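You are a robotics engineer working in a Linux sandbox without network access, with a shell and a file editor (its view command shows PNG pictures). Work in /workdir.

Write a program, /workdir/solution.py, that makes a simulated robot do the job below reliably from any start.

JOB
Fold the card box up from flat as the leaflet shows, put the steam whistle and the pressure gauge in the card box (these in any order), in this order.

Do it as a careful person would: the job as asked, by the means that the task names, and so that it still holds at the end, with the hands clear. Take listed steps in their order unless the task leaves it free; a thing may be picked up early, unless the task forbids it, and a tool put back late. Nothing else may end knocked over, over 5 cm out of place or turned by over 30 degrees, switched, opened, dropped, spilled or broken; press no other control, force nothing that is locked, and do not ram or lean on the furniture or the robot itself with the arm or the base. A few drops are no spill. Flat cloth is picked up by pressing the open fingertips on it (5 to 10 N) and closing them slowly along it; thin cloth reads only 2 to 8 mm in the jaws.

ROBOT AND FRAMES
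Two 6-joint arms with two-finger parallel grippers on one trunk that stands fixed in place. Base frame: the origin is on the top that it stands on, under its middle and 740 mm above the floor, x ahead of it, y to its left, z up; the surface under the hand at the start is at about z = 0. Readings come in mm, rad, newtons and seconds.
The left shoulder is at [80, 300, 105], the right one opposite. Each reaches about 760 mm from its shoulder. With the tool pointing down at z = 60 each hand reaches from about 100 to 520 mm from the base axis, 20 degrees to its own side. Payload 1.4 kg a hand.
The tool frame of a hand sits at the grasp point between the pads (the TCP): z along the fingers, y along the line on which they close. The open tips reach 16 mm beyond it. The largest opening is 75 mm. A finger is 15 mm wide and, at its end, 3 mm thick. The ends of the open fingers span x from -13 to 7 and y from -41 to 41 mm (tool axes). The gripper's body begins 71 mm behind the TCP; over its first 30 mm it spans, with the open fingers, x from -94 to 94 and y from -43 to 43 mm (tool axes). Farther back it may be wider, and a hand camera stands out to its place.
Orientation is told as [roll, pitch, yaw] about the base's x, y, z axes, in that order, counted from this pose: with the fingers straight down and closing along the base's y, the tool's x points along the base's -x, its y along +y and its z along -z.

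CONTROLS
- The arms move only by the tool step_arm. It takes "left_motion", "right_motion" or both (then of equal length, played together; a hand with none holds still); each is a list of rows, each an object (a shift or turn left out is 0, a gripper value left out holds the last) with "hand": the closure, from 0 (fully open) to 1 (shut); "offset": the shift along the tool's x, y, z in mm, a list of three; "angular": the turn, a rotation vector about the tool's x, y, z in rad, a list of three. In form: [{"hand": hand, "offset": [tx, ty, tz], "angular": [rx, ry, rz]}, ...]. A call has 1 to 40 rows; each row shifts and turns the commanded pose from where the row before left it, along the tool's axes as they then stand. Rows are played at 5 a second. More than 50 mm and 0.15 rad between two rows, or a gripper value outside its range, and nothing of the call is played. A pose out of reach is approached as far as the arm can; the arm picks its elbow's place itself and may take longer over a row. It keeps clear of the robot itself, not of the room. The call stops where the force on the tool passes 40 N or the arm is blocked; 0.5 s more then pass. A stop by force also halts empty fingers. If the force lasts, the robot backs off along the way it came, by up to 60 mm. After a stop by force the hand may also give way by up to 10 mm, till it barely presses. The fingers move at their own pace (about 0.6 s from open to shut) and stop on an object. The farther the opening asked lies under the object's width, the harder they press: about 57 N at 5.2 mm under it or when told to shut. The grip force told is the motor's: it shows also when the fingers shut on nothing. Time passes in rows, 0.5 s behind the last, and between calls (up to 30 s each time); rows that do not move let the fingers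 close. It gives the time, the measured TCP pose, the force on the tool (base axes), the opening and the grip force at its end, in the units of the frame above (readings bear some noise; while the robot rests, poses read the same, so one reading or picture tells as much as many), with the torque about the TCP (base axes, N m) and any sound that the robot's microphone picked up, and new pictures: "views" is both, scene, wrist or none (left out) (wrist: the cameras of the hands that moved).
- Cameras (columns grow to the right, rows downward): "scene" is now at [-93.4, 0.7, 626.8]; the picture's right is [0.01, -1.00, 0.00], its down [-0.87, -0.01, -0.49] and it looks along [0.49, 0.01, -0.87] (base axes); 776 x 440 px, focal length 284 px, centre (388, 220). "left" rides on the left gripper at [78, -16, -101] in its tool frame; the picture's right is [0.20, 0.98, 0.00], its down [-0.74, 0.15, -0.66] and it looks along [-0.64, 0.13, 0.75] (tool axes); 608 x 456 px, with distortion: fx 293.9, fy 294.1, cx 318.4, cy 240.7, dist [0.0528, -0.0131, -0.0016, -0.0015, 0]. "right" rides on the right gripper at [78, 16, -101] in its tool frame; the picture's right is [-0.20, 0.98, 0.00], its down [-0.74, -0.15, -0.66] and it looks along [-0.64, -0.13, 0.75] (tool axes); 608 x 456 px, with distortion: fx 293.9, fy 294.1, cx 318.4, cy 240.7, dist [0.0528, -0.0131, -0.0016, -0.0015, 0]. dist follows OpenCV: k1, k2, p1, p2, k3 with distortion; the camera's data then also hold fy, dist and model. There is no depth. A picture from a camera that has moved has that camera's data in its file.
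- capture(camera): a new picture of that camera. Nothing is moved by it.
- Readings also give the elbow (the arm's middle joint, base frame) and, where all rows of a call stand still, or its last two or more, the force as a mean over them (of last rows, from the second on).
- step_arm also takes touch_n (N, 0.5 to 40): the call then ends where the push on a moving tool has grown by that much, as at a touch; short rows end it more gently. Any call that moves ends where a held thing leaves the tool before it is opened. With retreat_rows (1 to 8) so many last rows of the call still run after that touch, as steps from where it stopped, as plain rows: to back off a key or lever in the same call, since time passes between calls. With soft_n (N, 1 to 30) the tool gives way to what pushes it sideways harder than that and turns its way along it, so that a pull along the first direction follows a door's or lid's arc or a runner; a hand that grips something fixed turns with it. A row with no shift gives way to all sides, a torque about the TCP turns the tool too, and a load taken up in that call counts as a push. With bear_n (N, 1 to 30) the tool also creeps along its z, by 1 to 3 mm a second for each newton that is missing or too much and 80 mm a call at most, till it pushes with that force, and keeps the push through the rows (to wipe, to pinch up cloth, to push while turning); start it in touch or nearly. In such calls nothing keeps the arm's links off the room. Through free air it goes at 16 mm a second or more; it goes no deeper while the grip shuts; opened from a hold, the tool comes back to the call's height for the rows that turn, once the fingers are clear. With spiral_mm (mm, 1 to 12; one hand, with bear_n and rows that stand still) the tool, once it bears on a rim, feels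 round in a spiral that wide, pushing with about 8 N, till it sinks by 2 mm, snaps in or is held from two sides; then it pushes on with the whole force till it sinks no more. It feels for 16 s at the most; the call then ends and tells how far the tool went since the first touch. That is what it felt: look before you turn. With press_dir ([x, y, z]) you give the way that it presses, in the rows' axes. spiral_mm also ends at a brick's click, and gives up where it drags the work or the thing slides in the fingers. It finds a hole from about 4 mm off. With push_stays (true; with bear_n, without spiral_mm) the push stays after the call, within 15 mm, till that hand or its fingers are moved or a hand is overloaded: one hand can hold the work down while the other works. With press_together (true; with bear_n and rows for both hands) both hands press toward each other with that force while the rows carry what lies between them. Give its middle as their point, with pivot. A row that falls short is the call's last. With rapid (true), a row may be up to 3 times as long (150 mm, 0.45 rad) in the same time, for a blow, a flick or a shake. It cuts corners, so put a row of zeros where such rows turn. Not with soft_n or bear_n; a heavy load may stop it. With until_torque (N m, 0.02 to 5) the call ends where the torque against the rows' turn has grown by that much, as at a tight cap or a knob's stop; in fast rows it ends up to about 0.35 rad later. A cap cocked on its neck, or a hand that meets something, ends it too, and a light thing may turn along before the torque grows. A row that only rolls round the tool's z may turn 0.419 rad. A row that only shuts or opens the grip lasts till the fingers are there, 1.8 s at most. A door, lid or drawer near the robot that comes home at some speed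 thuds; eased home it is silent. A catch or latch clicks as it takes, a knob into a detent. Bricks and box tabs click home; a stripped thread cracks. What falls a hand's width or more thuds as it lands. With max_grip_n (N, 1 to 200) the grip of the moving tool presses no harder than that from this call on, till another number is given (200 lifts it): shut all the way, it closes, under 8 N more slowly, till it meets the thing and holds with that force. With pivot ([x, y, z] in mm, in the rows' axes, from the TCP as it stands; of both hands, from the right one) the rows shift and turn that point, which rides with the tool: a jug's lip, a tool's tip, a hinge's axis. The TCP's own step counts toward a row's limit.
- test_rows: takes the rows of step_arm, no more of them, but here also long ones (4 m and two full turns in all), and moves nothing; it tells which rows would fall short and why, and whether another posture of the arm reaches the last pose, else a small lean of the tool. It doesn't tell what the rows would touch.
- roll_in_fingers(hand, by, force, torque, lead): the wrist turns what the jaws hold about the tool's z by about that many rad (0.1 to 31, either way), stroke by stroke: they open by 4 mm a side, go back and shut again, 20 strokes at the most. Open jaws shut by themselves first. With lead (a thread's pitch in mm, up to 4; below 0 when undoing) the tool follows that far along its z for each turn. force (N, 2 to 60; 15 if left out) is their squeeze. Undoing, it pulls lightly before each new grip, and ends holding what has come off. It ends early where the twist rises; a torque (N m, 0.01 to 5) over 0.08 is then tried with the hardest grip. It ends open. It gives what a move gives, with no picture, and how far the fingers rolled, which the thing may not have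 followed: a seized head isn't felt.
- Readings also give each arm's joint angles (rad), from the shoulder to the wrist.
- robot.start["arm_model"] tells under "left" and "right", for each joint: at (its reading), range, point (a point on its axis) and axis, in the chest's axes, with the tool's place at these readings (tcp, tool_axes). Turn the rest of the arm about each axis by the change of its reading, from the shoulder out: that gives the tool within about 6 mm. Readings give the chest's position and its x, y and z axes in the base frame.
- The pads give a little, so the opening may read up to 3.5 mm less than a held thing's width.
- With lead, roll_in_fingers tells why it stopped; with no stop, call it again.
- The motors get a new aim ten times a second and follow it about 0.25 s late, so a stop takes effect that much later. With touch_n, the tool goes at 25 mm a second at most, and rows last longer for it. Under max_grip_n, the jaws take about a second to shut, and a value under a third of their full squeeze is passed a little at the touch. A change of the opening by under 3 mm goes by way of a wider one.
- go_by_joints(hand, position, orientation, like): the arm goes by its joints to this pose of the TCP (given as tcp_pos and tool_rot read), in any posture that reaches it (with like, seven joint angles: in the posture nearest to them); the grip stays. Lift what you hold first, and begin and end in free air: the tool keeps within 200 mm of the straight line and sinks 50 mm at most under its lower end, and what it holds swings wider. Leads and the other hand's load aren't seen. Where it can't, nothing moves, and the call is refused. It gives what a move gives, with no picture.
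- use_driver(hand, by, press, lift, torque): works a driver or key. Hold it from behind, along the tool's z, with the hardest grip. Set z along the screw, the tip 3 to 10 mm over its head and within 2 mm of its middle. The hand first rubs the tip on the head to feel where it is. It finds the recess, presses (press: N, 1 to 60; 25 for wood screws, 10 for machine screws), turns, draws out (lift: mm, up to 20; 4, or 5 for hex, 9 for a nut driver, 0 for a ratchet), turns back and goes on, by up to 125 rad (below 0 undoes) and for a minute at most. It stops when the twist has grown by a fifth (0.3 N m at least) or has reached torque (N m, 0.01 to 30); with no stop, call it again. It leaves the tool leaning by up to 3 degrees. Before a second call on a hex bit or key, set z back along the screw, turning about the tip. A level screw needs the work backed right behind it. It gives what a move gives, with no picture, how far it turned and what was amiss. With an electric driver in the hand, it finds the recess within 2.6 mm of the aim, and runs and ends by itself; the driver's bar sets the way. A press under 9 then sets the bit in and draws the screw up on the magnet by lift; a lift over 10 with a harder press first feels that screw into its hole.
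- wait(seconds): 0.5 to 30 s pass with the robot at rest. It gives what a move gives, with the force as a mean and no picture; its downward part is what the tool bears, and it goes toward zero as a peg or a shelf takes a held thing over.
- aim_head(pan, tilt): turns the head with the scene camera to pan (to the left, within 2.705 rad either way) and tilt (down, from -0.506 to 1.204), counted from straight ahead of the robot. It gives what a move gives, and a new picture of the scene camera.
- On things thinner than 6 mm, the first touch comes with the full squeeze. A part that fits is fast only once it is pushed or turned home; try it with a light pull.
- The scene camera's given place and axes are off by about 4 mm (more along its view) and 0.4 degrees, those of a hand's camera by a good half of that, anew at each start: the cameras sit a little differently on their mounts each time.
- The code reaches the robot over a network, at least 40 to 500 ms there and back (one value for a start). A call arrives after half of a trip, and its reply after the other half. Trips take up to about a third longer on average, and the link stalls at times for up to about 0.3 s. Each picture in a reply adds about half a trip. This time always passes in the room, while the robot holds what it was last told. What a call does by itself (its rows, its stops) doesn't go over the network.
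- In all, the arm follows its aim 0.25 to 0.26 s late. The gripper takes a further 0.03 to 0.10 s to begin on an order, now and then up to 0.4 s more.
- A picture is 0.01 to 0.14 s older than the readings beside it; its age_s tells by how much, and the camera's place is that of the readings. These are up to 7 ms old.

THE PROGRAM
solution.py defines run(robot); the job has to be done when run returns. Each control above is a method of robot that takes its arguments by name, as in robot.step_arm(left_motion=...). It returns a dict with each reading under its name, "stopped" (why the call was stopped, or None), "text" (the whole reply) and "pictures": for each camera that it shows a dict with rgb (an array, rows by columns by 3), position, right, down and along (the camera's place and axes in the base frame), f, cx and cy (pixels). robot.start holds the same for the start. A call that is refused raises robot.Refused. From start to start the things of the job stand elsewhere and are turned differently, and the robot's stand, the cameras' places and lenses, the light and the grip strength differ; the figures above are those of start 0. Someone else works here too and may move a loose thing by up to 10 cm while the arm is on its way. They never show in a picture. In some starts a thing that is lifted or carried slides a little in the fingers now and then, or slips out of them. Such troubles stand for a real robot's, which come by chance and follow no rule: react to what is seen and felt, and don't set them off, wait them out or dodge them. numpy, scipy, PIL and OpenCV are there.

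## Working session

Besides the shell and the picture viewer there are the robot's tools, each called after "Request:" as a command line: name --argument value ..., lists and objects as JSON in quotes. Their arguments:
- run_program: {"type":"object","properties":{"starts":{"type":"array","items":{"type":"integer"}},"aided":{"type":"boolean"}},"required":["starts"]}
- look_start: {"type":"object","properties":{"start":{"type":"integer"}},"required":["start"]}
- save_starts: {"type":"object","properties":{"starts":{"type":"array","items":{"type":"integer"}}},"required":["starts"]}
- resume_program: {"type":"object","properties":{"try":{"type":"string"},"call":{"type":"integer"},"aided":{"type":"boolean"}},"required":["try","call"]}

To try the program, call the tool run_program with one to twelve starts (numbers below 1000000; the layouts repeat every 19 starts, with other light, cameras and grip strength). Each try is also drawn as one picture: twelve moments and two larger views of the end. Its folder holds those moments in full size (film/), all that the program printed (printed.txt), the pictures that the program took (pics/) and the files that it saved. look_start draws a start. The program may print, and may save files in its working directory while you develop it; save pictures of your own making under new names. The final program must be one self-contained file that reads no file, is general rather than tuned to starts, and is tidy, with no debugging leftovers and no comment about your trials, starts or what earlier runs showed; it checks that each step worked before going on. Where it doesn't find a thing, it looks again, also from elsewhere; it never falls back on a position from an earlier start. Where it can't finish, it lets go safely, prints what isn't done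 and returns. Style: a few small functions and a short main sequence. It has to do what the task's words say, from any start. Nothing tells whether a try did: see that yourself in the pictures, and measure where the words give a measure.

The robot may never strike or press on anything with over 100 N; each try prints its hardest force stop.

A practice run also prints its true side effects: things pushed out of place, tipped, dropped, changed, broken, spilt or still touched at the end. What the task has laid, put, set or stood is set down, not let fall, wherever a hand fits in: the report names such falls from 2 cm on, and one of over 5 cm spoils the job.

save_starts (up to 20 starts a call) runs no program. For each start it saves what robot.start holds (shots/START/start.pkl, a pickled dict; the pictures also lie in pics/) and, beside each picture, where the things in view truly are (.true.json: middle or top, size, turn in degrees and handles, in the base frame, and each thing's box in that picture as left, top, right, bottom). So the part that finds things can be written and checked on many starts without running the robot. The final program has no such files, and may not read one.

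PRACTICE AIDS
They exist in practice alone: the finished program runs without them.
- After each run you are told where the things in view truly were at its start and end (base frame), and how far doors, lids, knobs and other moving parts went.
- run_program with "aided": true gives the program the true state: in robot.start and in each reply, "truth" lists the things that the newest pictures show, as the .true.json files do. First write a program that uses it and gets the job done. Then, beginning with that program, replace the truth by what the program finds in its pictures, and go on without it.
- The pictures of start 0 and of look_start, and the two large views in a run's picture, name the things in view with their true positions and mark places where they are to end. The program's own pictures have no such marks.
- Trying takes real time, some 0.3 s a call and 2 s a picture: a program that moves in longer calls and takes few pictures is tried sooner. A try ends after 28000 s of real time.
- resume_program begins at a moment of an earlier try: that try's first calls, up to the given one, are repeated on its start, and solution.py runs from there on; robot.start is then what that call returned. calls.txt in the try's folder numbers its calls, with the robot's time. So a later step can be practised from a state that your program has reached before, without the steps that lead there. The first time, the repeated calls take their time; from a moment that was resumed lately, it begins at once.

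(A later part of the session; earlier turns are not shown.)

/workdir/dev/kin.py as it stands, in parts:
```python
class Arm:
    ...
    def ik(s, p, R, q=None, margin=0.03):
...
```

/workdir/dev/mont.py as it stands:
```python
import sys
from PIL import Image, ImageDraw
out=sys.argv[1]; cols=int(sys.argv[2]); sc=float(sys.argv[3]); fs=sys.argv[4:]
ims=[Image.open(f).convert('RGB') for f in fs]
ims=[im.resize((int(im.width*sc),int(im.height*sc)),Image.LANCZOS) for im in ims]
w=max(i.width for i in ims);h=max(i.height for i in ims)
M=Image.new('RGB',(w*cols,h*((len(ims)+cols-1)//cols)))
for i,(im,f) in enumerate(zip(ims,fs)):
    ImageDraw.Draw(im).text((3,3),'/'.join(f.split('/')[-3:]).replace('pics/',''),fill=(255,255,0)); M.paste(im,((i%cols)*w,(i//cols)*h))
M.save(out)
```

View /tmp/a.png

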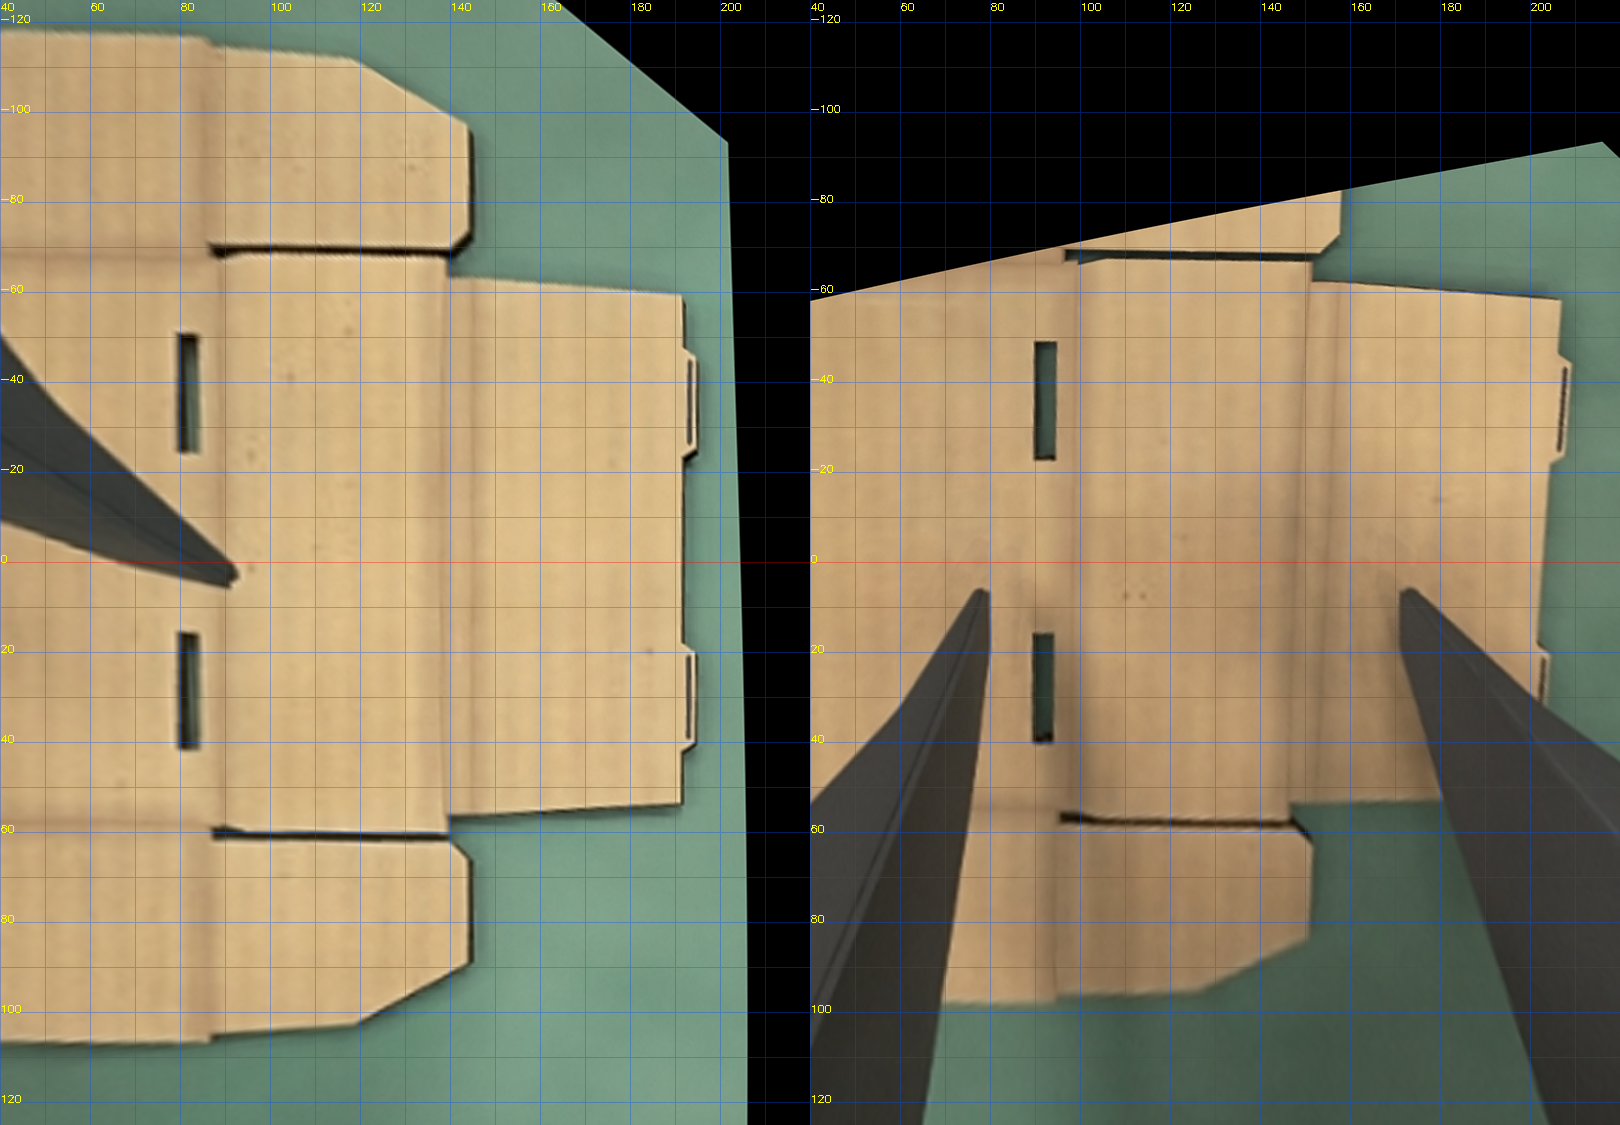

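```bash
cd /workdir && cat > dev/base.py <<'EOF'
import numpy as np, cv2, time
from scipy.spatial.transform import Rotation as Rot
R0 = np.diag([-1., 1., -1.]); D = np.radians
def rpy(r): return Rot.from_euler('xyz', r).as_matrix() @ R0
def to_rpy(R): return Rot.from_matrix(R @ R0).as_euler('xyz')
def rv(v): return Rot.from_rotvec(v).as_matrix()
def rz(a): return rv([0, 0, a])
SHORT = {'front wall':'F','back wall':'B','left front ear':'lfe','left back ear':'lbe','right front ear':'rfe','right back ear':'rbe','left outer wall':'lo','left wall top':'lt','left inner wall':'li','right outer wall':'ro','right wall top':'rt','right inner wall':'ri'}
def folds(r):
    T = {t['name']: t for t in r.get('truth', []) or []}
    s = ' '.join(f"{k}={T['card box '+n]['now']:.0f}" for n, k in SHORT.items() if 'card box '+n in T and abs(T['card box '+n]['now']) > .5)
    if 'card box' in T: t = T['card box']; s += f" box={[int(x) for x in t['centre']]},{t['yaw']:.0f},{t['tilt']}"
    return s
def fmt(a, n=1): return '(' + ','.join(f'{x:.{n}f}' for x in a) + ')'
class Bot:
    def __init__(s, robot):
        s.robot = robot; s.r = robot.start; s.n = 0
        s.cmd = {h: s.pose(h) for h in ('left', 'right')}
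        s.O = np.zeros(3); s.B = np.eye(3); s.yaw = 0
    def frame(s, O, yaw):
        s.O = np.array([O[0], O[1], 0.]); s.yaw = yaw; s.B = rz(yaw)
    def at(s, p, r, tip=(0, 0, 16)):
        R = s.B @ rpy(D(r)); return s.O + s.B @ np.array(p, float) - R @ np.array(tip, float), R
    def pose(s, h): return np.array(s.r[h+'_tcp_pos'], float), rpy(s.r[h+'_tool_rot'])
    def show(s, hands, tag):
        r = s.r; t = f"[{tag}] t={r['clock']:.1f}" + (f" STOP={r['stopped']}" if r['stopped'] else '')
        for h in hands:
            p, R = s.pose(h); c, C = s.cmd[h]
            t += f" | {h[0]} tip={fmt(s.B.T@(p+R[:,2]*16-s.O))} e={fmt(s.B.T@(p-c))} re={fmt(np.degrees(s.B.T@Rot.from_matrix(R@C.T).as_rotvec()))} F={fmt(s.B.T@r[h+'_force'])} w={r[h+'_width']}"
        print(t, '|', folds(r))
        for k, v in r.items():
            if isinstance(v, str) and k not in ('text', 'stopped') : print('     !!', k, v)
    def rows(s, h, way, n, hand=None):
        p, R = s.cmd[h]; out = []
        for j, (w_, k) in enumerate(zip(way, n)):
            p1, R1 = w_[:2]
            w = Rot.from_matrix(R.T @ R1).as_rotvec() / k; d = (np.array(p1, float) - p) / k
            for i in range(k):
                row = {'offset': (R.T @ d).tolist(), 'angular': w.tolist()}
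                if len(w_) > 2: row['hand'] = float(w_[2])
                elif hand is not None: row['hand'] = hand
                out.append(row); p = p + d; R = R @ rv(w)
        s.cmd[h] = (p, R)
        return out
    def go(s, left=None, right=None, mm=35, rad=0.12, hl=None, hr=None, tag='', still=0, **kw):
        ways = {h: (w if isinstance(w, list) else [w]) for h, w in (('left', left), ('right', right)) if w is not None}
        ways = {h: w + [w[-1]]*still for h, w in ways.items()}
        m = max(len(w) for w in ways.values()); n = [1]*m
        for h, w in ways.items():
            p, R = s.cmd[h]
            for i, w_ in enumerate(w):
                p1, R1 = w_[:2]
                n[i] = max(n[i], int(np.ceil(np.linalg.norm(np.array(p1)-p)/mm)), int(np.ceil(Rot.from_matrix(R.T@R1).magnitude()/rad)))
                p, R = np.array(p1, float), R1
        rows = {h+'_motion': s.rows(h, w, n, hl if h == 'left' else hr) for h, w in ways.items()}
        tot = sum(n); views = kw.pop('views', 'none')
        for a in range(0, tot, 40):
            s.r = s.robot.step_arm(**{k: v[a:a+40] for k, v in rows.items()}, views=views if a+40 >= tot else 'none', **kw)
            if s.r['stopped']: break
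        s.show(ways, tag)
        if s.r['stopped'] or any('reach' in k for k in s.r):
            for h in ways: s.cmd[h] = s.pose(h)
        return s.r
def truth(r, name): return next(t for t in r['truth'] if t['name'] == name)
EOF
cat > dev/e4.py <<'EOF'
# work frame: x across the box (away from the robot), y along the box (left)
def run(robot):
    b = Bot(robot); t = truth(robot.start, 'card box')
    b.frame(t['centre'], D(t['yaw']+90))
    HL = [0, -25, -80]; HR = [0, -15, 90]
    b.go(left=b.at([10, 50, 80], HL), right=b.at([-122, -55, 80], HR), hl=1, hr=1, tag='over', still=2)
    b.go(left=b.at([10, 50, 15], HL), right=b.at([-122, -55, 15], HR), tag='down', views='both', still=2)
    for z in (6, 2, -2, -6, -10, -14):
        b.go(left=b.at([10, 50, z], HL), tag=f'press {z}', still=2)
    for z in (6, 2, -2, -4):
        b.go(right=b.at([-122, -55, z], HR), tag=f'press {z}', still=2)
    for x in (-116, -112, -108, -104, -100):
        b.go(right=b.at([x, -55, -3], HR), tag=f'push {x}', still=2, views='wrist' if x in (-116,-100) else 'none')
    for a in (10, 20, 30, 45, 60, 75, 90):
        b.go(right=b.at([-61.5-40*np.cos(D(a)), -55, 40*np.sin(D(a))*min(1, 1.3-a/200)], HR), tag=f'arc {a}', still=1, mm=5, views='both' if a in (20, 60, 90) else 'none')
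    b.go(right=b.at([-100, -55, 40], HR), tag='off', still=3, mm=10, views='both')
    b.r = robot.wait(seconds=5); b.show([], 'wait')
    print('.'*1500)
EOF
cat dev/base.py dev/kin.py dev/e4.py > solution.py
```

```text
(no output)
```

Request:
run_program --starts '[0]' --aided true

```text
start 0: the program ran to its end; ended at 39 s after 26 calls; force stops 0; side effects: kit box is still touched; picture: runs/005_start0/film.png
truly, at the start (base frame, mm): card box middle [286.0, -50.0, 2.0], turned -73.0 degrees; steam whistle middle [429.0, 269.0, 14.0], turned 179.0 degrees; card box inside top [290.0, -49.0, 3.0], turned -73.0 degrees; pressure gauge middle [302.0, -314.0, 12.0], turned -52.0 degrees; card box right inner wall middle [335.0, -214.0, 2.0], turned to 0.0 degrees (shut 90.0, open 0.0); card box right wall top middle [327.0, -189.0, 2.0], turned to 0.0 degrees (shut 90.0, open 0.0); card box right outer wall middle [319.0, -162.0, 2.0], turned to 0.0 degrees (shut 90.0, open 0.0); card box right back ear middle [400.0, -138.0, 2.0], turned to 0.0 degrees (shut 90.0, open 0.0); card box right front ear middle [238.0, -186.0, 2.0], turned to 0.0 degrees (shut 90.0, open 0.0); card box left back ear middle [333.0, 86.0, 2.0], turned to 0.0 degrees (shut 90.0, open 0.0); card box left inner wall middle [237.0, 115.0, 2.0], turned to 0.0 degrees (shut 90.0, open 0.0); card box left wall top middle [244.0, 89.0, 2.0], turned to 0.0 degrees (shut 90.0, open 0.0); card box back wall middle [368.0, -25.0, 2.0], turned to 0.0 degrees (shut 90.0, open 0.0); card box left outer wall middle [252.0, 63.0, 2.0], turned to 0.0 degrees (shut 90.0, open 0.0); card box front wall middle [204.0, -74.0, 2.0], turned to 0.0 degrees (shut 90.0, open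 0.0); box leaflet middle [605.0, 37.0, 133.0], turned -88.0 degrees
truly, at the end (base frame, mm): card box middle [286.0, -50.0, 2.0], turned -73.0 degrees; steam whistle middle [429.0, 269.0, 14.0], turned 179.0 degrees; card box inside top [290.0, -49.0, 3.0], turned -73.0 degrees; pressure gauge middle [302.0, -314.0, 12.0], turned -52.0 degrees; card box left outer wall middle [253.0, 62.0, 2.0], turned to 0.0 degrees (shut 90.0, open 0.0); card box front wall middle [204.0, -75.0, 2.0], turned to 0.0 degrees (shut 90.0, open 0.0); card box left wall top middle [245.0, 88.0, 2.0], turned to -0.0 degrees (shut 90.0, open 0.0); card box right front ear middle [239.0, -186.0, 2.0], turned to -0.0 degrees (shut 90.0, open 0.0); card box back wall middle [368.0, -26.0, 2.0], turned to 0.0 degrees (shut 90.0, open 0.0); card box left back ear middle [334.0, 86.0, 2.0], turned to 0.0 degrees (shut 90.0, open 0.0); card box left front ear middle [172.0, 37.0, 2.0], turned to 0.0 degrees (shut 90.0, open 0.0); card box left inner wall middle [237.0, 114.0, 2.0], turned to -0.0 degrees (shut 90.0, open 0.0); card box right outer wall middle [320.0, -163.0, 2.0], turned to 0.0 degrees (shut 90.0, open 0.0); card box right wall top middle [327.0, -189.0, 2.0], turned to -0.0 degrees (shut 90.0, open 0.0); card box right inner wall middle [335.0, -215.0, 2.0], turned to -0.0 degrees (shut 90.0, open 0.0); box leaflet middle [605.0, 37.0, 133.0], turned -88.0 degrees
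truly, parts that move: card box right inner wall turns from 90 (shut) to 0 (open) degrees: 0 at the start, 0 to 0 on the way, -0 at the end; card box right wall top turns from 90 (shut) to 0 (open) degrees: 0 at the start, 0 to 0 on the way, -0 at the end; card box right outer wall turns from 90 (shut) to 0 (open) degrees: 0 at the start, 0 to 0 on the way, 0 at the end; card box right back ear turns from 90 (shut) to 0 (open) degrees: 0 at the start, 0 to 0 on the way, 0 at the end; card box right front ear turns from 90 (shut) to 0 (open) degrees: 0 at the start, 0 to 0 on the way, -0 at the end; card box left back ear turns from 90 (shut) to 0 (open) degrees: 0 at the start, 0 to 0 on the way, 0 at the end; card box left inner wall turns from 90 (shut) to 0 (open) degrees: 0 at the start, 0 to 0 on the way, -0 at the end; card box left wall top turns from 90 (shut) to 0 (open) degrees: 0 at the start, 0 to 0 on the way, -0 at the end
|  box=[286, -50, 2],-73,0
[arc 45] t=28.6 | r tip=(-91.2,-54.2,27.1) e=(-1.4,0.7,-1.2) re=(0.3,0.3,-0.2) F=(-0.6,-0.1,-1.1) w=0.2 |  box=[286, -50, 2],-73,0
[arc 60] t=30.0 | r tip=(-82.9,-54.1,33.9) e=(-1.4,0.8,-0.8) re=(0.2,0.3,-0.2) F=(-0.8,-0.5,-1.0) w=0.2 |  box=[286, -50, 2],-73,0
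[arc 75] t=31.1 | r tip=(-75.9,-54.5,35.0) e=(-4.0,0.5,-0.8) re=(0.2,0.2,-0.3) F=(-1.0,-0.4,-0.8) w=0.2 |  box=[286, -50, 2],-73,0
     !! right hand out of reach, approached as far as the arm can row 2 (row 2: the arm would meet the other arm; short by 3.0 mm and 0.0 rad)
[arc 90] t=31.9 | r tip=(-75.8,-54.5,35.0) e=(-14.3,0.4,0.9) re=(0.2,0.2,-0.3) F=(-1.1,0.4,0.0) w=0.2 |  box=[286, -50, 2],-73,0
     !! right hand out of reach, approached as far as the arm can row 1 (row 1: the arm would meet the other arm; short by 5.0 mm and 0.0 rad)
[off] t=33.8 | r tip=(-95.4,-52.7,41.6) e=(4.5,2.2,1.5) re=(0.4,-0.4,0.2) F=(0.7,0.5,1.1) w=0.2 |  box=[286, -50, 2],-73,0
[wait] t=39.5 |  box=[286, -50, 2],-73,0
............................................................................................................................................................................................................................................................................................................................................................................................................................................................................................................................................................................................................................................................................................................................................................................................................................................................................................................................................................................................................................................................................................................................................................................................................................................................................................................................................................................................................................................................................................................................................................
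```

```bash
cd /workdir; R=$(ls -d runs/* | tail -1); cut -c1-260 $R/printed.txt | grep -v '^\.\.\.'; ls $R/pics | grep png | tr '\n' ' '
```

```text
[over] t=4.2 | l tip=(9.6,51.7,83.6) e=(-0.3,1.7,3.6) re=(-0.2,0.6,0.6) F=(0.0,0.8,0.0) w=0.0 | r tip=(-120.3,-56.7,80.9) e=(1.8,-1.6,0.9) re=(-0.5,0.4,-0.8) F=(0.6,0.6,0.9) w=0.2 |  box=[286, -50, 2],-73,0
[down] t=5.6 | l tip=(9.8,48.5,21.4) e=(-0.2,-1.4,6.3) re=(-0.7,0.3,0.5) F=(0.2,0.2,1.0) w=0.0 | r tip=(-120.3,-55.6,18.1) e=(1.6,-0.6,3.1) re=(-0.1,-0.2,-0.5) F=(0.7,-0.1,0.2) w=0.2 |  box=[286, -50, 2],-73,0
[press 6] t=7.0 | l tip=(10.0,48.9,11.1) e=(0.0,-1.0,5.1) re=(-0.5,0.4,0.4) F=(-0.2,0.6,2.2) w=0.0 |  box=[286, -50, 2],-73,0
[press 2] t=8.1 | l tip=(10.1,48.4,8.1) e=(0.1,-1.5,6.1) re=(-0.5,0.4,0.4) F=(-0.2,-0.8,2.4) w=0.0 |  box=[286, -50, 2],-73,0
[press -2] t=9.3 | l tip=(9.8,48.4,7.8) e=(-0.1,-1.5,9.8) re=(-0.5,0.4,0.4) F=(-0.4,1.1,5.3) w=0.0 |  box=[286, -50, 2],-73,0
[press -6] t=10.5 | l tip=(9.8,48.7,7.4) e=(-0.1,-1.2,13.4) re=(-0.5,0.4,0.4) F=(-0.3,0.7,10.2) w=0.0 |  box=[286, -50, 2],-73,0
[press -10] t=11.7 | l tip=(9.7,48.7,7.2) e=(-0.2,-1.1,17.1) re=(-0.7,0.3,0.4) F=(0.1,3.3,10.9) w=0.0 |  box=[286, -50, 2],-73,0
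[press -14] t=12.8 | l tip=(9.4,48.5,7.0) e=(-0.6,-1.3,20.9) re=(-0.8,0.2,0.4) F=(-0.6,3.5,13.3) w=0.0 |  box=[286, -50, 2],-73,0
[press 6] t=14.0 | r tip=(-120.3,-55.1,9.1) e=(1.6,-0.1,3.1) re=(-0.1,-0.2,-0.5) F=(-0.8,-1.0,0.8) w=0.2 |  box=[286, -50, 2],-73,0
[press 2] t=15.2 | r tip=(-120.1,-54.7,5.0) e=(1.8,0.3,3.0) re=(0.0,-0.3,-0.4) F=(-0.6,-0.2,0.1) w=0.2 |  box=[286, -50, 2],-73,0
[press -2] t=16.4 | r tip=(-119.5,-54.3,0.6) e=(2.4,0.7,2.6) re=(0.0,-0.3,-0.4) F=(0.4,0.3,0.2) w=0.2 |  box=[286, -50, 2],-73,0
[press -4] t=17.6 | r tip=(-119.6,-54.4,-1.1) e=(2.3,0.6,2.9) re=(0.0,-0.3,-0.4) F=(-1.2,-0.7,0.2) w=0.2 |  box=[286, -50, 2],-73,0
[push -116] t=18.8 | r tip=(-118.9,-54.9,-1.2) e=(-2.9,0.1,1.8) re=(0.0,0.4,-0.5) F=(-2.6,0.5,2.4) w=0.2 |  box=[286, -50, 2],-73,0
[push -112] t=20.0 | r tip=(-118.6,-54.8,-0.9) e=(-6.3,0.2,2.0) re=(0.2,1.3,-0.5) F=(-2.7,-0.6,3.0) w=0.2 |  box=[286, -50, 2],-73,0
[push -108] t=21.2 | r tip=(-118.4,-54.7,-0.7) e=(-9.9,0.2,2.2) re=(0.3,2.2,-0.6) F=(-4.1,0.3,4.2) w=0.2 |  box=[286, -50, 2],-73,0
[push -104] t=22.4 | r tip=(-118.2,-54.5,-0.6) e=(-13.5,0.4,2.3) re=(0.3,2.9,-0.7) F=(-4.7,-0.0,3.0) w=0.2 |  box=[286, -50, 2],-73,0
[push -100] t=23.6 | r tip=(-118.0,-54.2,-0.2) e=(-17.0,0.7,2.7) re=(0.5,3.9,-0.8) F=(-4.9,-0.4,5.8) w=0.2 |  box=[286, -50, 2],-73,0
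[arc 10] t=24.8 | r tip=(-106.3,-54.8,4.7) e=(-5.1,0.1,-2.3) re=(0.0,1.4,-0.3) F=(-0.4,0.2,-0.4) w=0.2 |  box=[286, -50, 2],-73,0
[arc 20] t=26.0 | r tip=(-101.4,-53.5,11.1) e=(-2.1,1.4,-2.6) re=(0.2,0.9,-0.2) F=(0.0,0.8,0.2) w=0.2 |  box=[286, -50, 2],-73,0
[arc 30] t=27.2 | r tip=(-98.6,-53.6,17.5) e=(-2.2,1.4,-2.6) re=(0.2,0.9,-0.2) F=(-1.3,0.1,-0.1) w=0.2 |  box=[286, -50, 2],-73,0
[arc 45] t=28.6 | r tip=(-91.2,-54.2,27.1) e=(-1.4,0.7,-1.2) re=(0.3,0.3,-0.2) F=(-0.6,-0.1,-1.1) w=0.2 |  box=[286, -50, 2],-73,0
[arc 60] t=30.0 | r tip=(-82.9,-54.1,33.9) e=(-1.4,0.8,-0.8) re=(0.2,0.3,-0.2) F=(-0.8,-0.5,-1.0) w=0.2 |  box=[286, -50, 2],-73,0
[arc 75] t=31.1 | r tip=(-75.9,-54.5,35.0) e=(-4.0,0.5,-0.8) re=(0.2,0.2,-0.3) F=(-1.0,-0.4,-0.8) w=0.2 |  box=[286, -50, 2],-73,0
     !! right hand out of reach, approached as far as the arm can row 2 (row 2: the arm would meet the other arm; short by 3.0 mm and 0.0 rad)
[arc 90] t=31.9 | r tip=(-75.8,-54.5,35.0) e=(-14.3,0.4,0.9) re=(0.2,0.2,-0.3) F=(-1.1,0.4,0.0) w=0.2 |  box=[286, -50, 2],-73,0
     !! right hand out of reach, approached as far as the arm can row 1 (row 1: the arm would meet the other arm; short by 5.0 mm and 0.0 rad)
[off] t=33.8 | r tip=(-95.4,-52.7,41.6) e=(4.5,2.2,1.5) re=(0.4,-0.4,0.2) F=(0.7,0.5,1.1) w=0.2 |  box=[286, -50, 2],-73,0
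[wait] t=39.5 |  box=[286, -50, 2],-73,0
000_left.png 000_right.png 000_scene.png 002_left.png 002_right.png 002_scene.png 015_right.png 019_right.png 022_right.png 022_scene.png 025_right.png 025_scene.png 027_right.png 027_scene.png 028_right.png 028_scene.png 
```

```bash
cd /workdir; P=runs/005_start0/pics; python3 dev/mont.py /tmp/a.png 2 1 $P/002_right.png $P/015_right.png $P/019_right.png $P/022_scene.png
```

```text
(no output)
```

View /tmp/a.png

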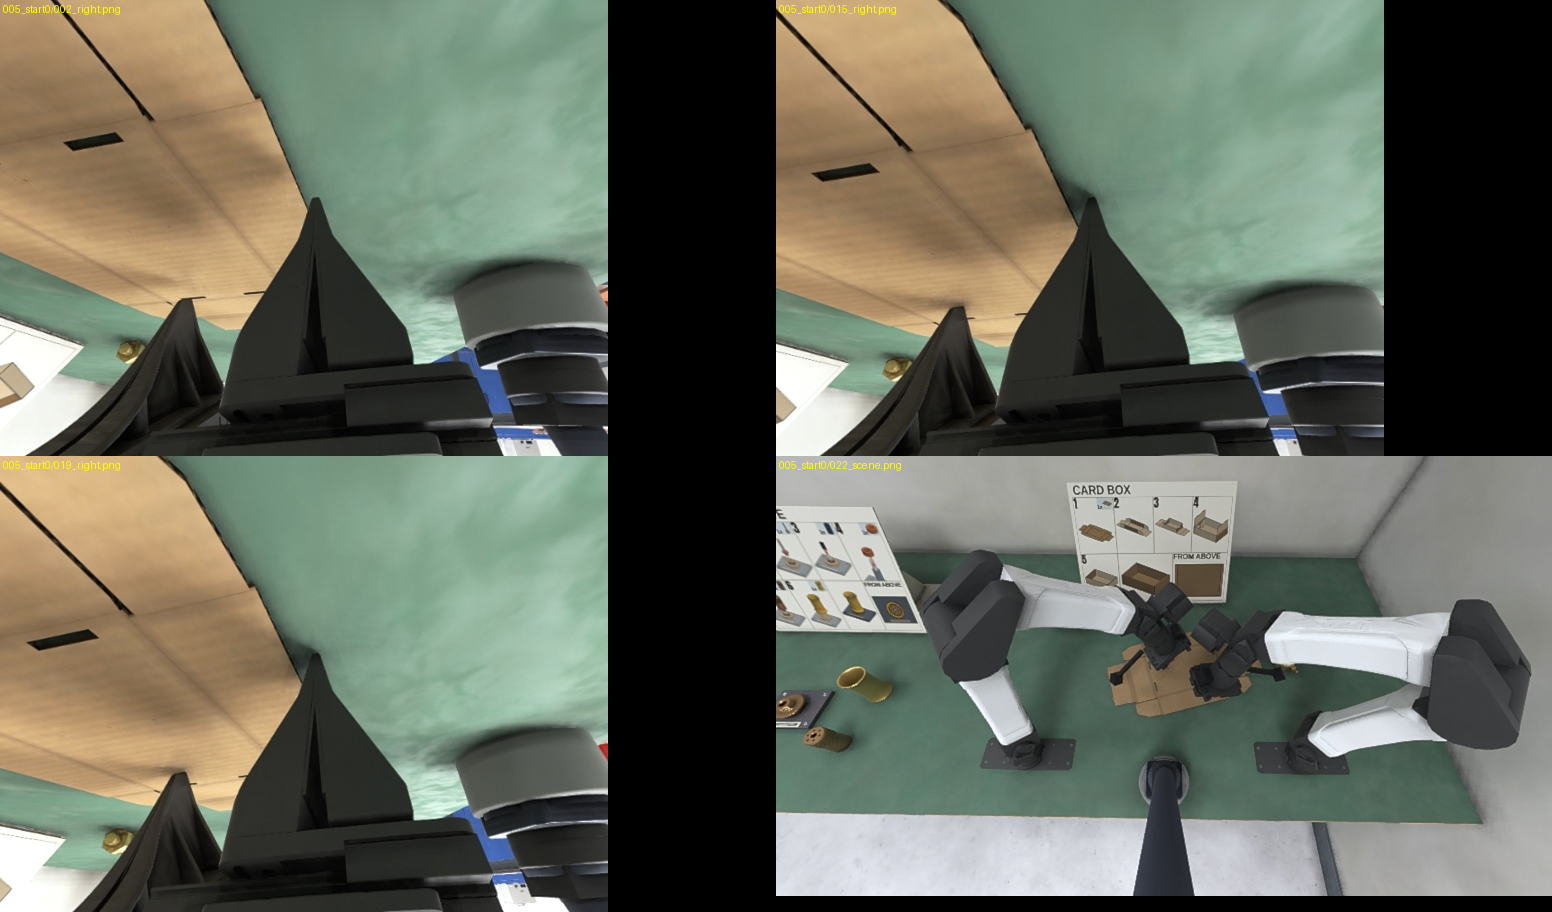

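```bash
cd /workdir && cat > dev/e4.py <<'EOF'
# work frame: x across the box (away from the robot), y along the box (left)
def run(robot):
    b = Bot(robot); t = truth(robot.start, 'card box')
    b.frame(t['centre'], D(t['yaw']+90))
    HL = [0, -32, -85]; HR = [0, -22, 90]
    b.go(left=b.at([0, 65, 80], HL), right=b.at([-116, -60, 80], HR), hl=1, hr=1, tag='over', still=2)
    b.go(left=b.at([0, 65, 15], HL), right=b.at([-116, -60, 15], HR), tag='down', views='both', still=2)
    b.go(left=b.at([0, 65, -14], HL), tag=f'press', still=2, mm=10)
    b.go(right=b.at([-114, -60, -3], HR), tag=f'press', still=2, mm=6)
    for x in (-106, -98, -90):
        b.go(right=b.at([x, -60, -3], HR), tag=f'push {x}', still=2, mm=4, views='wrist' if x in (-90,) else 'none')
    for z in (-1, 1, 3, 5, 8, 11, 15, 20):
        b.go(right=b.at([-90, -60, z], HR), tag=f'lift {z}', still=1, mm=1.5, views='wrist' if z in (3, 8, 20) else 'none')
    for a in (45, 60, 75, 90, 105, 120):
        b.go(right=b.at([-61.5-36*np.cos(D(a)), -60, 36*np.sin(D(a))], HR), tag=f'arc {a}', still=1, mm=5, views='wrist' if a in (60, 90) else 'none')
    b.go(right=b.at([-110, -60, 35], HR), tag='off', still=3, mm=10, views='both')
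    b.r = robot.wait(seconds=5); b.show([], 'wait')
    print('.'*1500)
EOF
cat dev/base.py dev/kin.py dev/e4.py > solution.py
cat > dev/last.sh <<'EOF'
cd /workdir; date; R=$(ls -d runs/* | sort -V | tail -1); echo $R; cut -c1-${1:-260} $R/printed.txt | grep -v '^\.\.\.'; ls $R/pics | grep png | tr '\n' ' '
EOF
```

```text
(no output)
```

Request:
run_program --starts '[0]' --aided true

```text
start 0: the program ran to its end; ended at 39 s after 23 calls; force stops 0; side effects: kit box is still touched; picture: runs/006_start0/film.png
truly, at the start (base frame, mm): card box middle [286.0, -50.0, 2.0], turned -73.0 degrees; steam whistle middle [429.0, 269.0, 14.0], turned 179.0 degrees; card box inside top [290.0, -49.0, 3.0], turned -73.0 degrees; pressure gauge middle [302.0, -314.0, 12.0], turned -52.0 degrees; card box right inner wall middle [335.0, -214.0, 2.0], turned to 0.0 degrees (shut 90.0, open 0.0); card box right wall top middle [327.0, -189.0, 2.0], turned to 0.0 degrees (shut 90.0, open 0.0); card box right outer wall middle [319.0, -162.0, 2.0], turned to 0.0 degrees (shut 90.0, open 0.0); card box right back ear middle [400.0, -138.0, 2.0], turned to 0.0 degrees (shut 90.0, open 0.0); card box right front ear middle [238.0, -186.0, 2.0], turned to 0.0 degrees (shut 90.0, open 0.0); card box left back ear middle [333.0, 86.0, 2.0], turned to 0.0 degrees (shut 90.0, open 0.0); card box left inner wall middle [237.0, 115.0, 2.0], turned to 0.0 degrees (shut 90.0, open 0.0); card box left wall top middle [244.0, 89.0, 2.0], turned to 0.0 degrees (shut 90.0, open 0.0); card box back wall middle [368.0, -25.0, 2.0], turned to 0.0 degrees (shut 90.0, open 0.0); card box left outer wall middle [252.0, 63.0, 2.0], turned to 0.0 degrees (shut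 90.0, open 0.0); card box front wall middle [204.0, -74.0, 2.0], turned to 0.0 degrees (shut 90.0, open 0.0); box leaflet middle [605.0, 37.0, 133.0], turned -88.0 degrees
truly, at the end (base frame, mm): card box middle [296.0, -59.0, 2.0], turned -72.0 degrees; steam whistle middle [429.0, 269.0, 14.0], turned 179.0 degrees; card box inside top [300.0, -58.0, 3.0], turned -72.0 degrees; pressure gauge middle [302.0, -314.0, 12.0], turned -52.0 degrees; card box left outer wall middle [259.0, 52.0, 2.0], turned to 0.0 degrees (shut 90.0, open 0.0); card box left wall top middle [250.0, 78.0, 2.0], turned to -0.0 degrees (shut 90.0, open 0.0); card box front wall middle [214.0, -86.0, 2.0], turned to 0.4 degrees (shut 90.0, open 0.0); card box left back ear middle [339.0, 78.0, 2.0], turned to 0.0 degrees (shut 90.0, open 0.0); card box right front ear middle [253.0, -197.0, 2.0], turned to 0.1 degrees (shut 90.0, open 0.0); card box left front ear middle [179.0, 25.0, 2.0], turned to 0.0 degrees (shut 90.0, open 0.0); card box left inner wall middle [242.0, 104.0, 2.0], turned to -0.0 degrees (shut 90.0, open 0.0); card box back wall middle [377.0, -32.0, 2.0], turned to 0.2 degrees (shut 90.0, open 0.0); card box right outer wall middle [333.0, -171.0, 2.0], turned to 0.1 degrees (shut 90.0, open 0.0); card box right wall top middle [341.0, -197.0, 2.0], turned to -0.0 degrees (shut 90.0, open 0.0); card box right inner wall middle [350.0, -222.0, 2.0], turned to -0.0 degrees (shut 90.0, open 0.0); card box right back ear middle [413.0, -144.0, 2.0], turned to -0.0 degrees (shut 90.0, open 0.0)
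truly, parts that move: card box right inner wall turns from 90 (shut) to 0 (open) degrees: 0 at the start, 0 to 0 on the way, -0 at the end; card box right wall top turns from 90 (shut) to 0 (open) degrees: 0 at the start, 0 to 0 on the way, -0 at the end; card box right outer wall turns from 90 (shut) to 0 (open) degrees: 0 at the start, 0 to 0.2 on the way, 0.1 at the end; card box right back ear turns from 90 (shut) to 0 (open) degrees: 0 at the start, 0 to 0 on the way, -0 at the end; card box right front ear turns from 90 (shut) to 0 (open) degrees: 0 at the start, 0 to 0.1 on the way, 0.1 at the end; card box left back ear turns from 90 (shut) to 0 (open) degrees: 0 at the start, 0 to 0 on the way, 0 at the end; card box left inner wall turns from 90 (shut) to 0 (open) degrees: 0 at the start, 0 to 0 on the way, -0 at the end; card box left wall top turns from 90 (shut) to 0 (open) degrees: 0 at the start, 0 to 0 on the way, -0 at the end
.1,-0.1,-1.7) w=0.2 |  box=[296, -59, 2],-72,0
[arc 45] t=24.7 | r tip=(-89.2,-57.7,23.3) e=(-2.1,2.2,-2.2) re=(0.3,0.5,0.1) F=(-1.3,-0.2,-1.6) w=0.2 |  box=[296, -59, 2],-72,0
[arc 60] t=25.9 | r tip=(-81.7,-58.8,29.8) e=(-2.1,1.1,-1.4) re=(0.3,0.2,0.1) F=(-0.9,0.4,-0.3) w=0.2 |  box=[296, -59, 2],-72,0
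[arc 75] t=27.1 | r tip=(-72.7,-59.0,33.8) e=(-1.9,0.9,-1.0) re=(0.2,0.1,0.0) F=(-1.3,-0.0,-0.6) w=0.2 |  box=[296, -59, 2],-72,0
[arc 90] t=28.3 | r tip=(-63.9,-59.4,35.1) e=(-2.4,0.6,-0.9) re=(0.0,0.2,-0.0) F=(-0.6,0.4,-0.3) w=0.2 |  box=[296, -59, 2],-72,0
[arc 105] t=29.5 | r tip=(-56.9,-60.6,33.5) e=(-4.5,-0.5,-1.2) re=(-0.2,0.5,-0.0) F=(-0.5,0.1,-0.5) w=0.2 |  box=[296, -59, 2],-72,0
[arc 120] t=30.7 | r tip=(-48.3,-61.6,30.1) e=(-4.6,-1.5,-1.0) re=(-0.4,0.5,-0.1) F=(-1.9,-0.0,-0.9) w=0.2 |  box=[296, -59, 2],-72,0
[off] t=33.3 | r tip=(-106.9,-57.5,36.3) e=(3.1,2.4,1.3) re=(0.6,-0.2,0.2) F=(1.0,0.2,-0.2) w=0.2 |  box=[296, -59, 2],-72,0
[wait] t=39.0 |  box=[296, -59, 2],-72,0
............................................................................................................................................................................................................................................................................................................................................................................................................................................................................................................................................................................................................................................................................................................................................................................................................................................................................................................................................................................................................................................................................................................................................................................................................................................................................................................................................................................................................................................................................................................................................................
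```

```bash
sh /workdir/dev/last.sh
```

```text
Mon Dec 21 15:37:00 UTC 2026
runs/006_start0
[over] t=4.2 | l tip=(1.1,66.3,81.9) e=(1.1,1.2,1.9) re=(0.3,0.3,0.6) F=(0.3,0.2,0.1) w=0.0 | r tip=(-114.8,-62.2,80.8) e=(1.2,-2.1,0.9) re=(-0.4,0.1,-0.4) F=(0.5,0.4,0.9) w=0.2 |  box=[286, -50, 2],-73,0
[down] t=5.6 | l tip=(1.4,63.9,20.9) e=(1.3,-1.1,5.8) re=(-0.4,-0.1,0.6) F=(0.1,0.1,1.0) w=0.0 | r tip=(-114.5,-61.4,18.7) e=(1.3,-1.3,3.8) re=(-0.2,-0.5,-0.4) F=(0.5,-0.1,0.2) w=0.2 |  box=[286, -50, 2],-73,0
[press] t=7.3 | l tip=(4.8,54.0,8.4) e=(4.5,-10.3,21.9) re=(-3.0,-1.1,0.4) F=(-1.2,3.9,10.9) w=0.0 |  box=[292, -57, 2],-74,0
[press] t=9.1 | r tip=(-111.8,-60.7,0.5) e=(2.0,-0.6,3.6) re=(-0.3,-0.5,-0.3) F=(-0.3,0.5,0.8) w=0.2 |  box=[292, -58, 2],-74,0
[push -106] t=10.5 | r tip=(-111.5,-60.6,-0.8) e=(-5.3,-0.6,2.2) re=(0.0,0.7,-0.2) F=(-2.6,-1.5,3.7) w=0.2 |  box=[292, -58, 2],-74,0
[push -98] t=11.9 | r tip=(-110.9,-60.1,-0.1) e=(-12.3,-0.2,2.9) re=(0.2,2.6,-0.4) F=(-4.9,-0.5,5.9) w=0.2 |  box=[292, -58, 2],-74,0
[push -90] t=13.2 | r tip=(-110.6,-59.9,0.1) e=(-19.6,-0.0,3.1) re=(0.4,4.2,-0.6) F=(-4.9,-0.5,6.7) w=0.2 |  box=[292, -58, 2],-74,0
[lift -1] t=14.5 | r tip=(-110.7,-60.0,0.1) e=(-19.6,-0.1,1.1) re=(0.4,4.2,-0.6) F=(-5.9,0.6,4.1) w=0.2 |  box=[292, -58, 2],-74,0
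[lift 1] t=15.7 | r tip=(-106.0,-60.8,0.5) e=(-15.2,-0.9,-0.5) re=(0.2,3.1,-0.2) F=(-3.8,-0.4,2.3) w=0.2 |  box=[292, -58, 2],-73,0
[lift 3] t=16.8 | r tip=(-105.9,-61.1,0.5) e=(-15.1,-1.1,-2.5) re=(0.2,3.0,-0.3) F=(-2.3,-1.0,0.9) w=0.2 |  box=[292, -58, 2],-73,0
[lift 5] t=18.1 | r tip=(-104.9,-61.8,0.8) e=(-14.1,-1.7,-4.2) re=(-0.2,3.0,-0.2) F=(-2.6,-0.3,-0.6) w=0.2 |  box=[293, -58, 2],-73,0
[lift 8] t=19.2 | r tip=(-98.3,-60.1,4.8) e=(-7.8,-0.1,-3.2) re=(0.0,1.8,-0.0) F=(-0.9,-0.0,-0.6) w=0.2 |  box=[296, -59, 2],-72,0
[lift 11] t=20.5 | r tip=(-94.5,-58.6,7.5) e=(-4.2,1.3,-3.5) re=(0.2,1.1,0.0) F=(-0.2,0.4,0.3) w=0.2 |  box=[296, -59, 2],-72,0
[lift 15] t=21.9 | r tip=(-93.9,-58.7,10.8) e=(-3.6,1.2,-4.2) re=(0.2,1.0,0.1) F=(0.2,-0.5,-0.9) w=0.2 |  box=[296, -59, 2],-72,0
[lift 20] t=23.4 | r tip=(-93.3,-59.0,15.7) e=(-3.1,1.0,-4.3) re=(0.2,0.8,0.1) F=(0.1,-0.1,-1.7) w=0.2 |  box=[296, -59, 2],-72,0
[arc 45] t=24.7 | r tip=(-89.2,-57.7,23.3) e=(-2.1,2.2,-2.2) re=(0.3,0.5,0.1) F=(-1.3,-0.2,-1.6) w=0.2 |  box=[296, -59, 2],-72,0
[arc 60] t=25.9 | r tip=(-81.7,-58.8,29.8) e=(-2.1,1.1,-1.4) re=(0.3,0.2,0.1) F=(-0.9,0.4,-0.3) w=0.2 |  box=[296, -59, 2],-72,0
[arc 75] t=27.1 | r tip=(-72.7,-59.0,33.8) e=(-1.9,0.9,-1.0) re=(0.2,0.1,0.0) F=(-1.3,-0.0,-0.6) w=0.2 |  box=[296, -59, 2],-72,0
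[arc 90] t=28.3 | r tip=(-63.9,-59.4,35.1) e=(-2.4,0.6,-0.9) re=(0.0,0.2,-0.0) F=(-0.6,0.4,-0.3) w=0.2 |  box=[296, -59, 2],-72,0
[arc 105] t=29.5 | r tip=(-56.9,-60.6,33.5) e=(-4.5,-0.5,-1.2) re=(-0.2,0.5,-0.0) F=(-0.5,0.1,-0.5) w=0.2 |  box=[296, -59, 2],-72,0
[arc 120] t=30.7 | r tip=(-48.3,-61.6,30.1) e=(-4.6,-1.5,-1.0) re=(-0.4,0.5,-0.1) F=(-1.9,-0.0,-0.9) w=0.2 |  box=[296, -59, 2],-72,0
[off] t=33.3 | r tip=(-106.9,-57.5,36.3) e=(3.1,2.4,1.3) re=(0.6,-0.2,0.2) F=(1.0,0.2,-0.2) w=0.2 |  box=[296, -59, 2],-72,0
[wait] t=39.0 |  box=[296, -59, 2],-72,0
000_left.png 000_right.png 000_scene.png 002_left.png 002_right.png 002_scene.png 008_right.png 011_right.png 014_right.png 017_right.png 020_right.png 022_right.png 026_right.png 026_scene.png 
```

```bash
cd /workdir && cat > dev/e5.py <<'EOF'
import pickle
def run(robot):
    b = Bot(robot); t = truth(robot.start, 'card box')
    b.frame(t['centre'], 0)
    rng = np.random.default_rng(1); log = []
    for h, s in (('right', -1), ('left', 1)):
        A = Arm(robot.start, h); home = b.cmd[h]; n = 0
        while n < 22:
            yaw = -s*rng.uniform(-20, 130); z = rng.uniform(15, 110)
            r = [rng.uniform(-30, 30), rng.uniform(-28, 10), yaw]
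            p, R = b.at([rng.uniform(-70, 50), s*rng.uniform(-40, 130), z], r)
            p0, R0_ = b.cmd[h]; w = Rot.from_matrix(R0_.T@R).as_rotvec(); q = None; ok = True
            for f in np.linspace(0, 1, 8):
                pp, RR = p0+(p-p0)*f, R0_@rv(w*f)
                q, e = A.ik(pp, RR, q, 0.08)
                cam = pp + RR@[78, 0, -101]
                if e > 0.5 or cam[2] < 60 or (pp+RR@[-130, 0, -200])[0] > 450 and f == 1: ok = False; break
            if not ok: continue
            cam = p + R@[78, 0, -101]; ax = R@[-.35, 0, .93]; hit = cam - ax*cam[2]/ax[2]
            if np.linalg.norm((hit-b.O)[:2]*[1.5, 1]) > 150: continue
            n += 1
            r = b.go(**{h: (p, R)}, hl=n % 2, hr=n % 2, still=2, views='wrist', tag=str(n))
            log.append(dict(h=h, cmd=b.cmd[h], q=q, r=r))
        b.go(**{h: home}, tag='home')
    pickle.dump(dict(start=robot.start, log=log), open('log.pkl', 'wb'))
    print('.'*1500)
EOF
cat dev/base.py dev/kin.py dev/e5.py > solution.py
```

```text
(no output)
```

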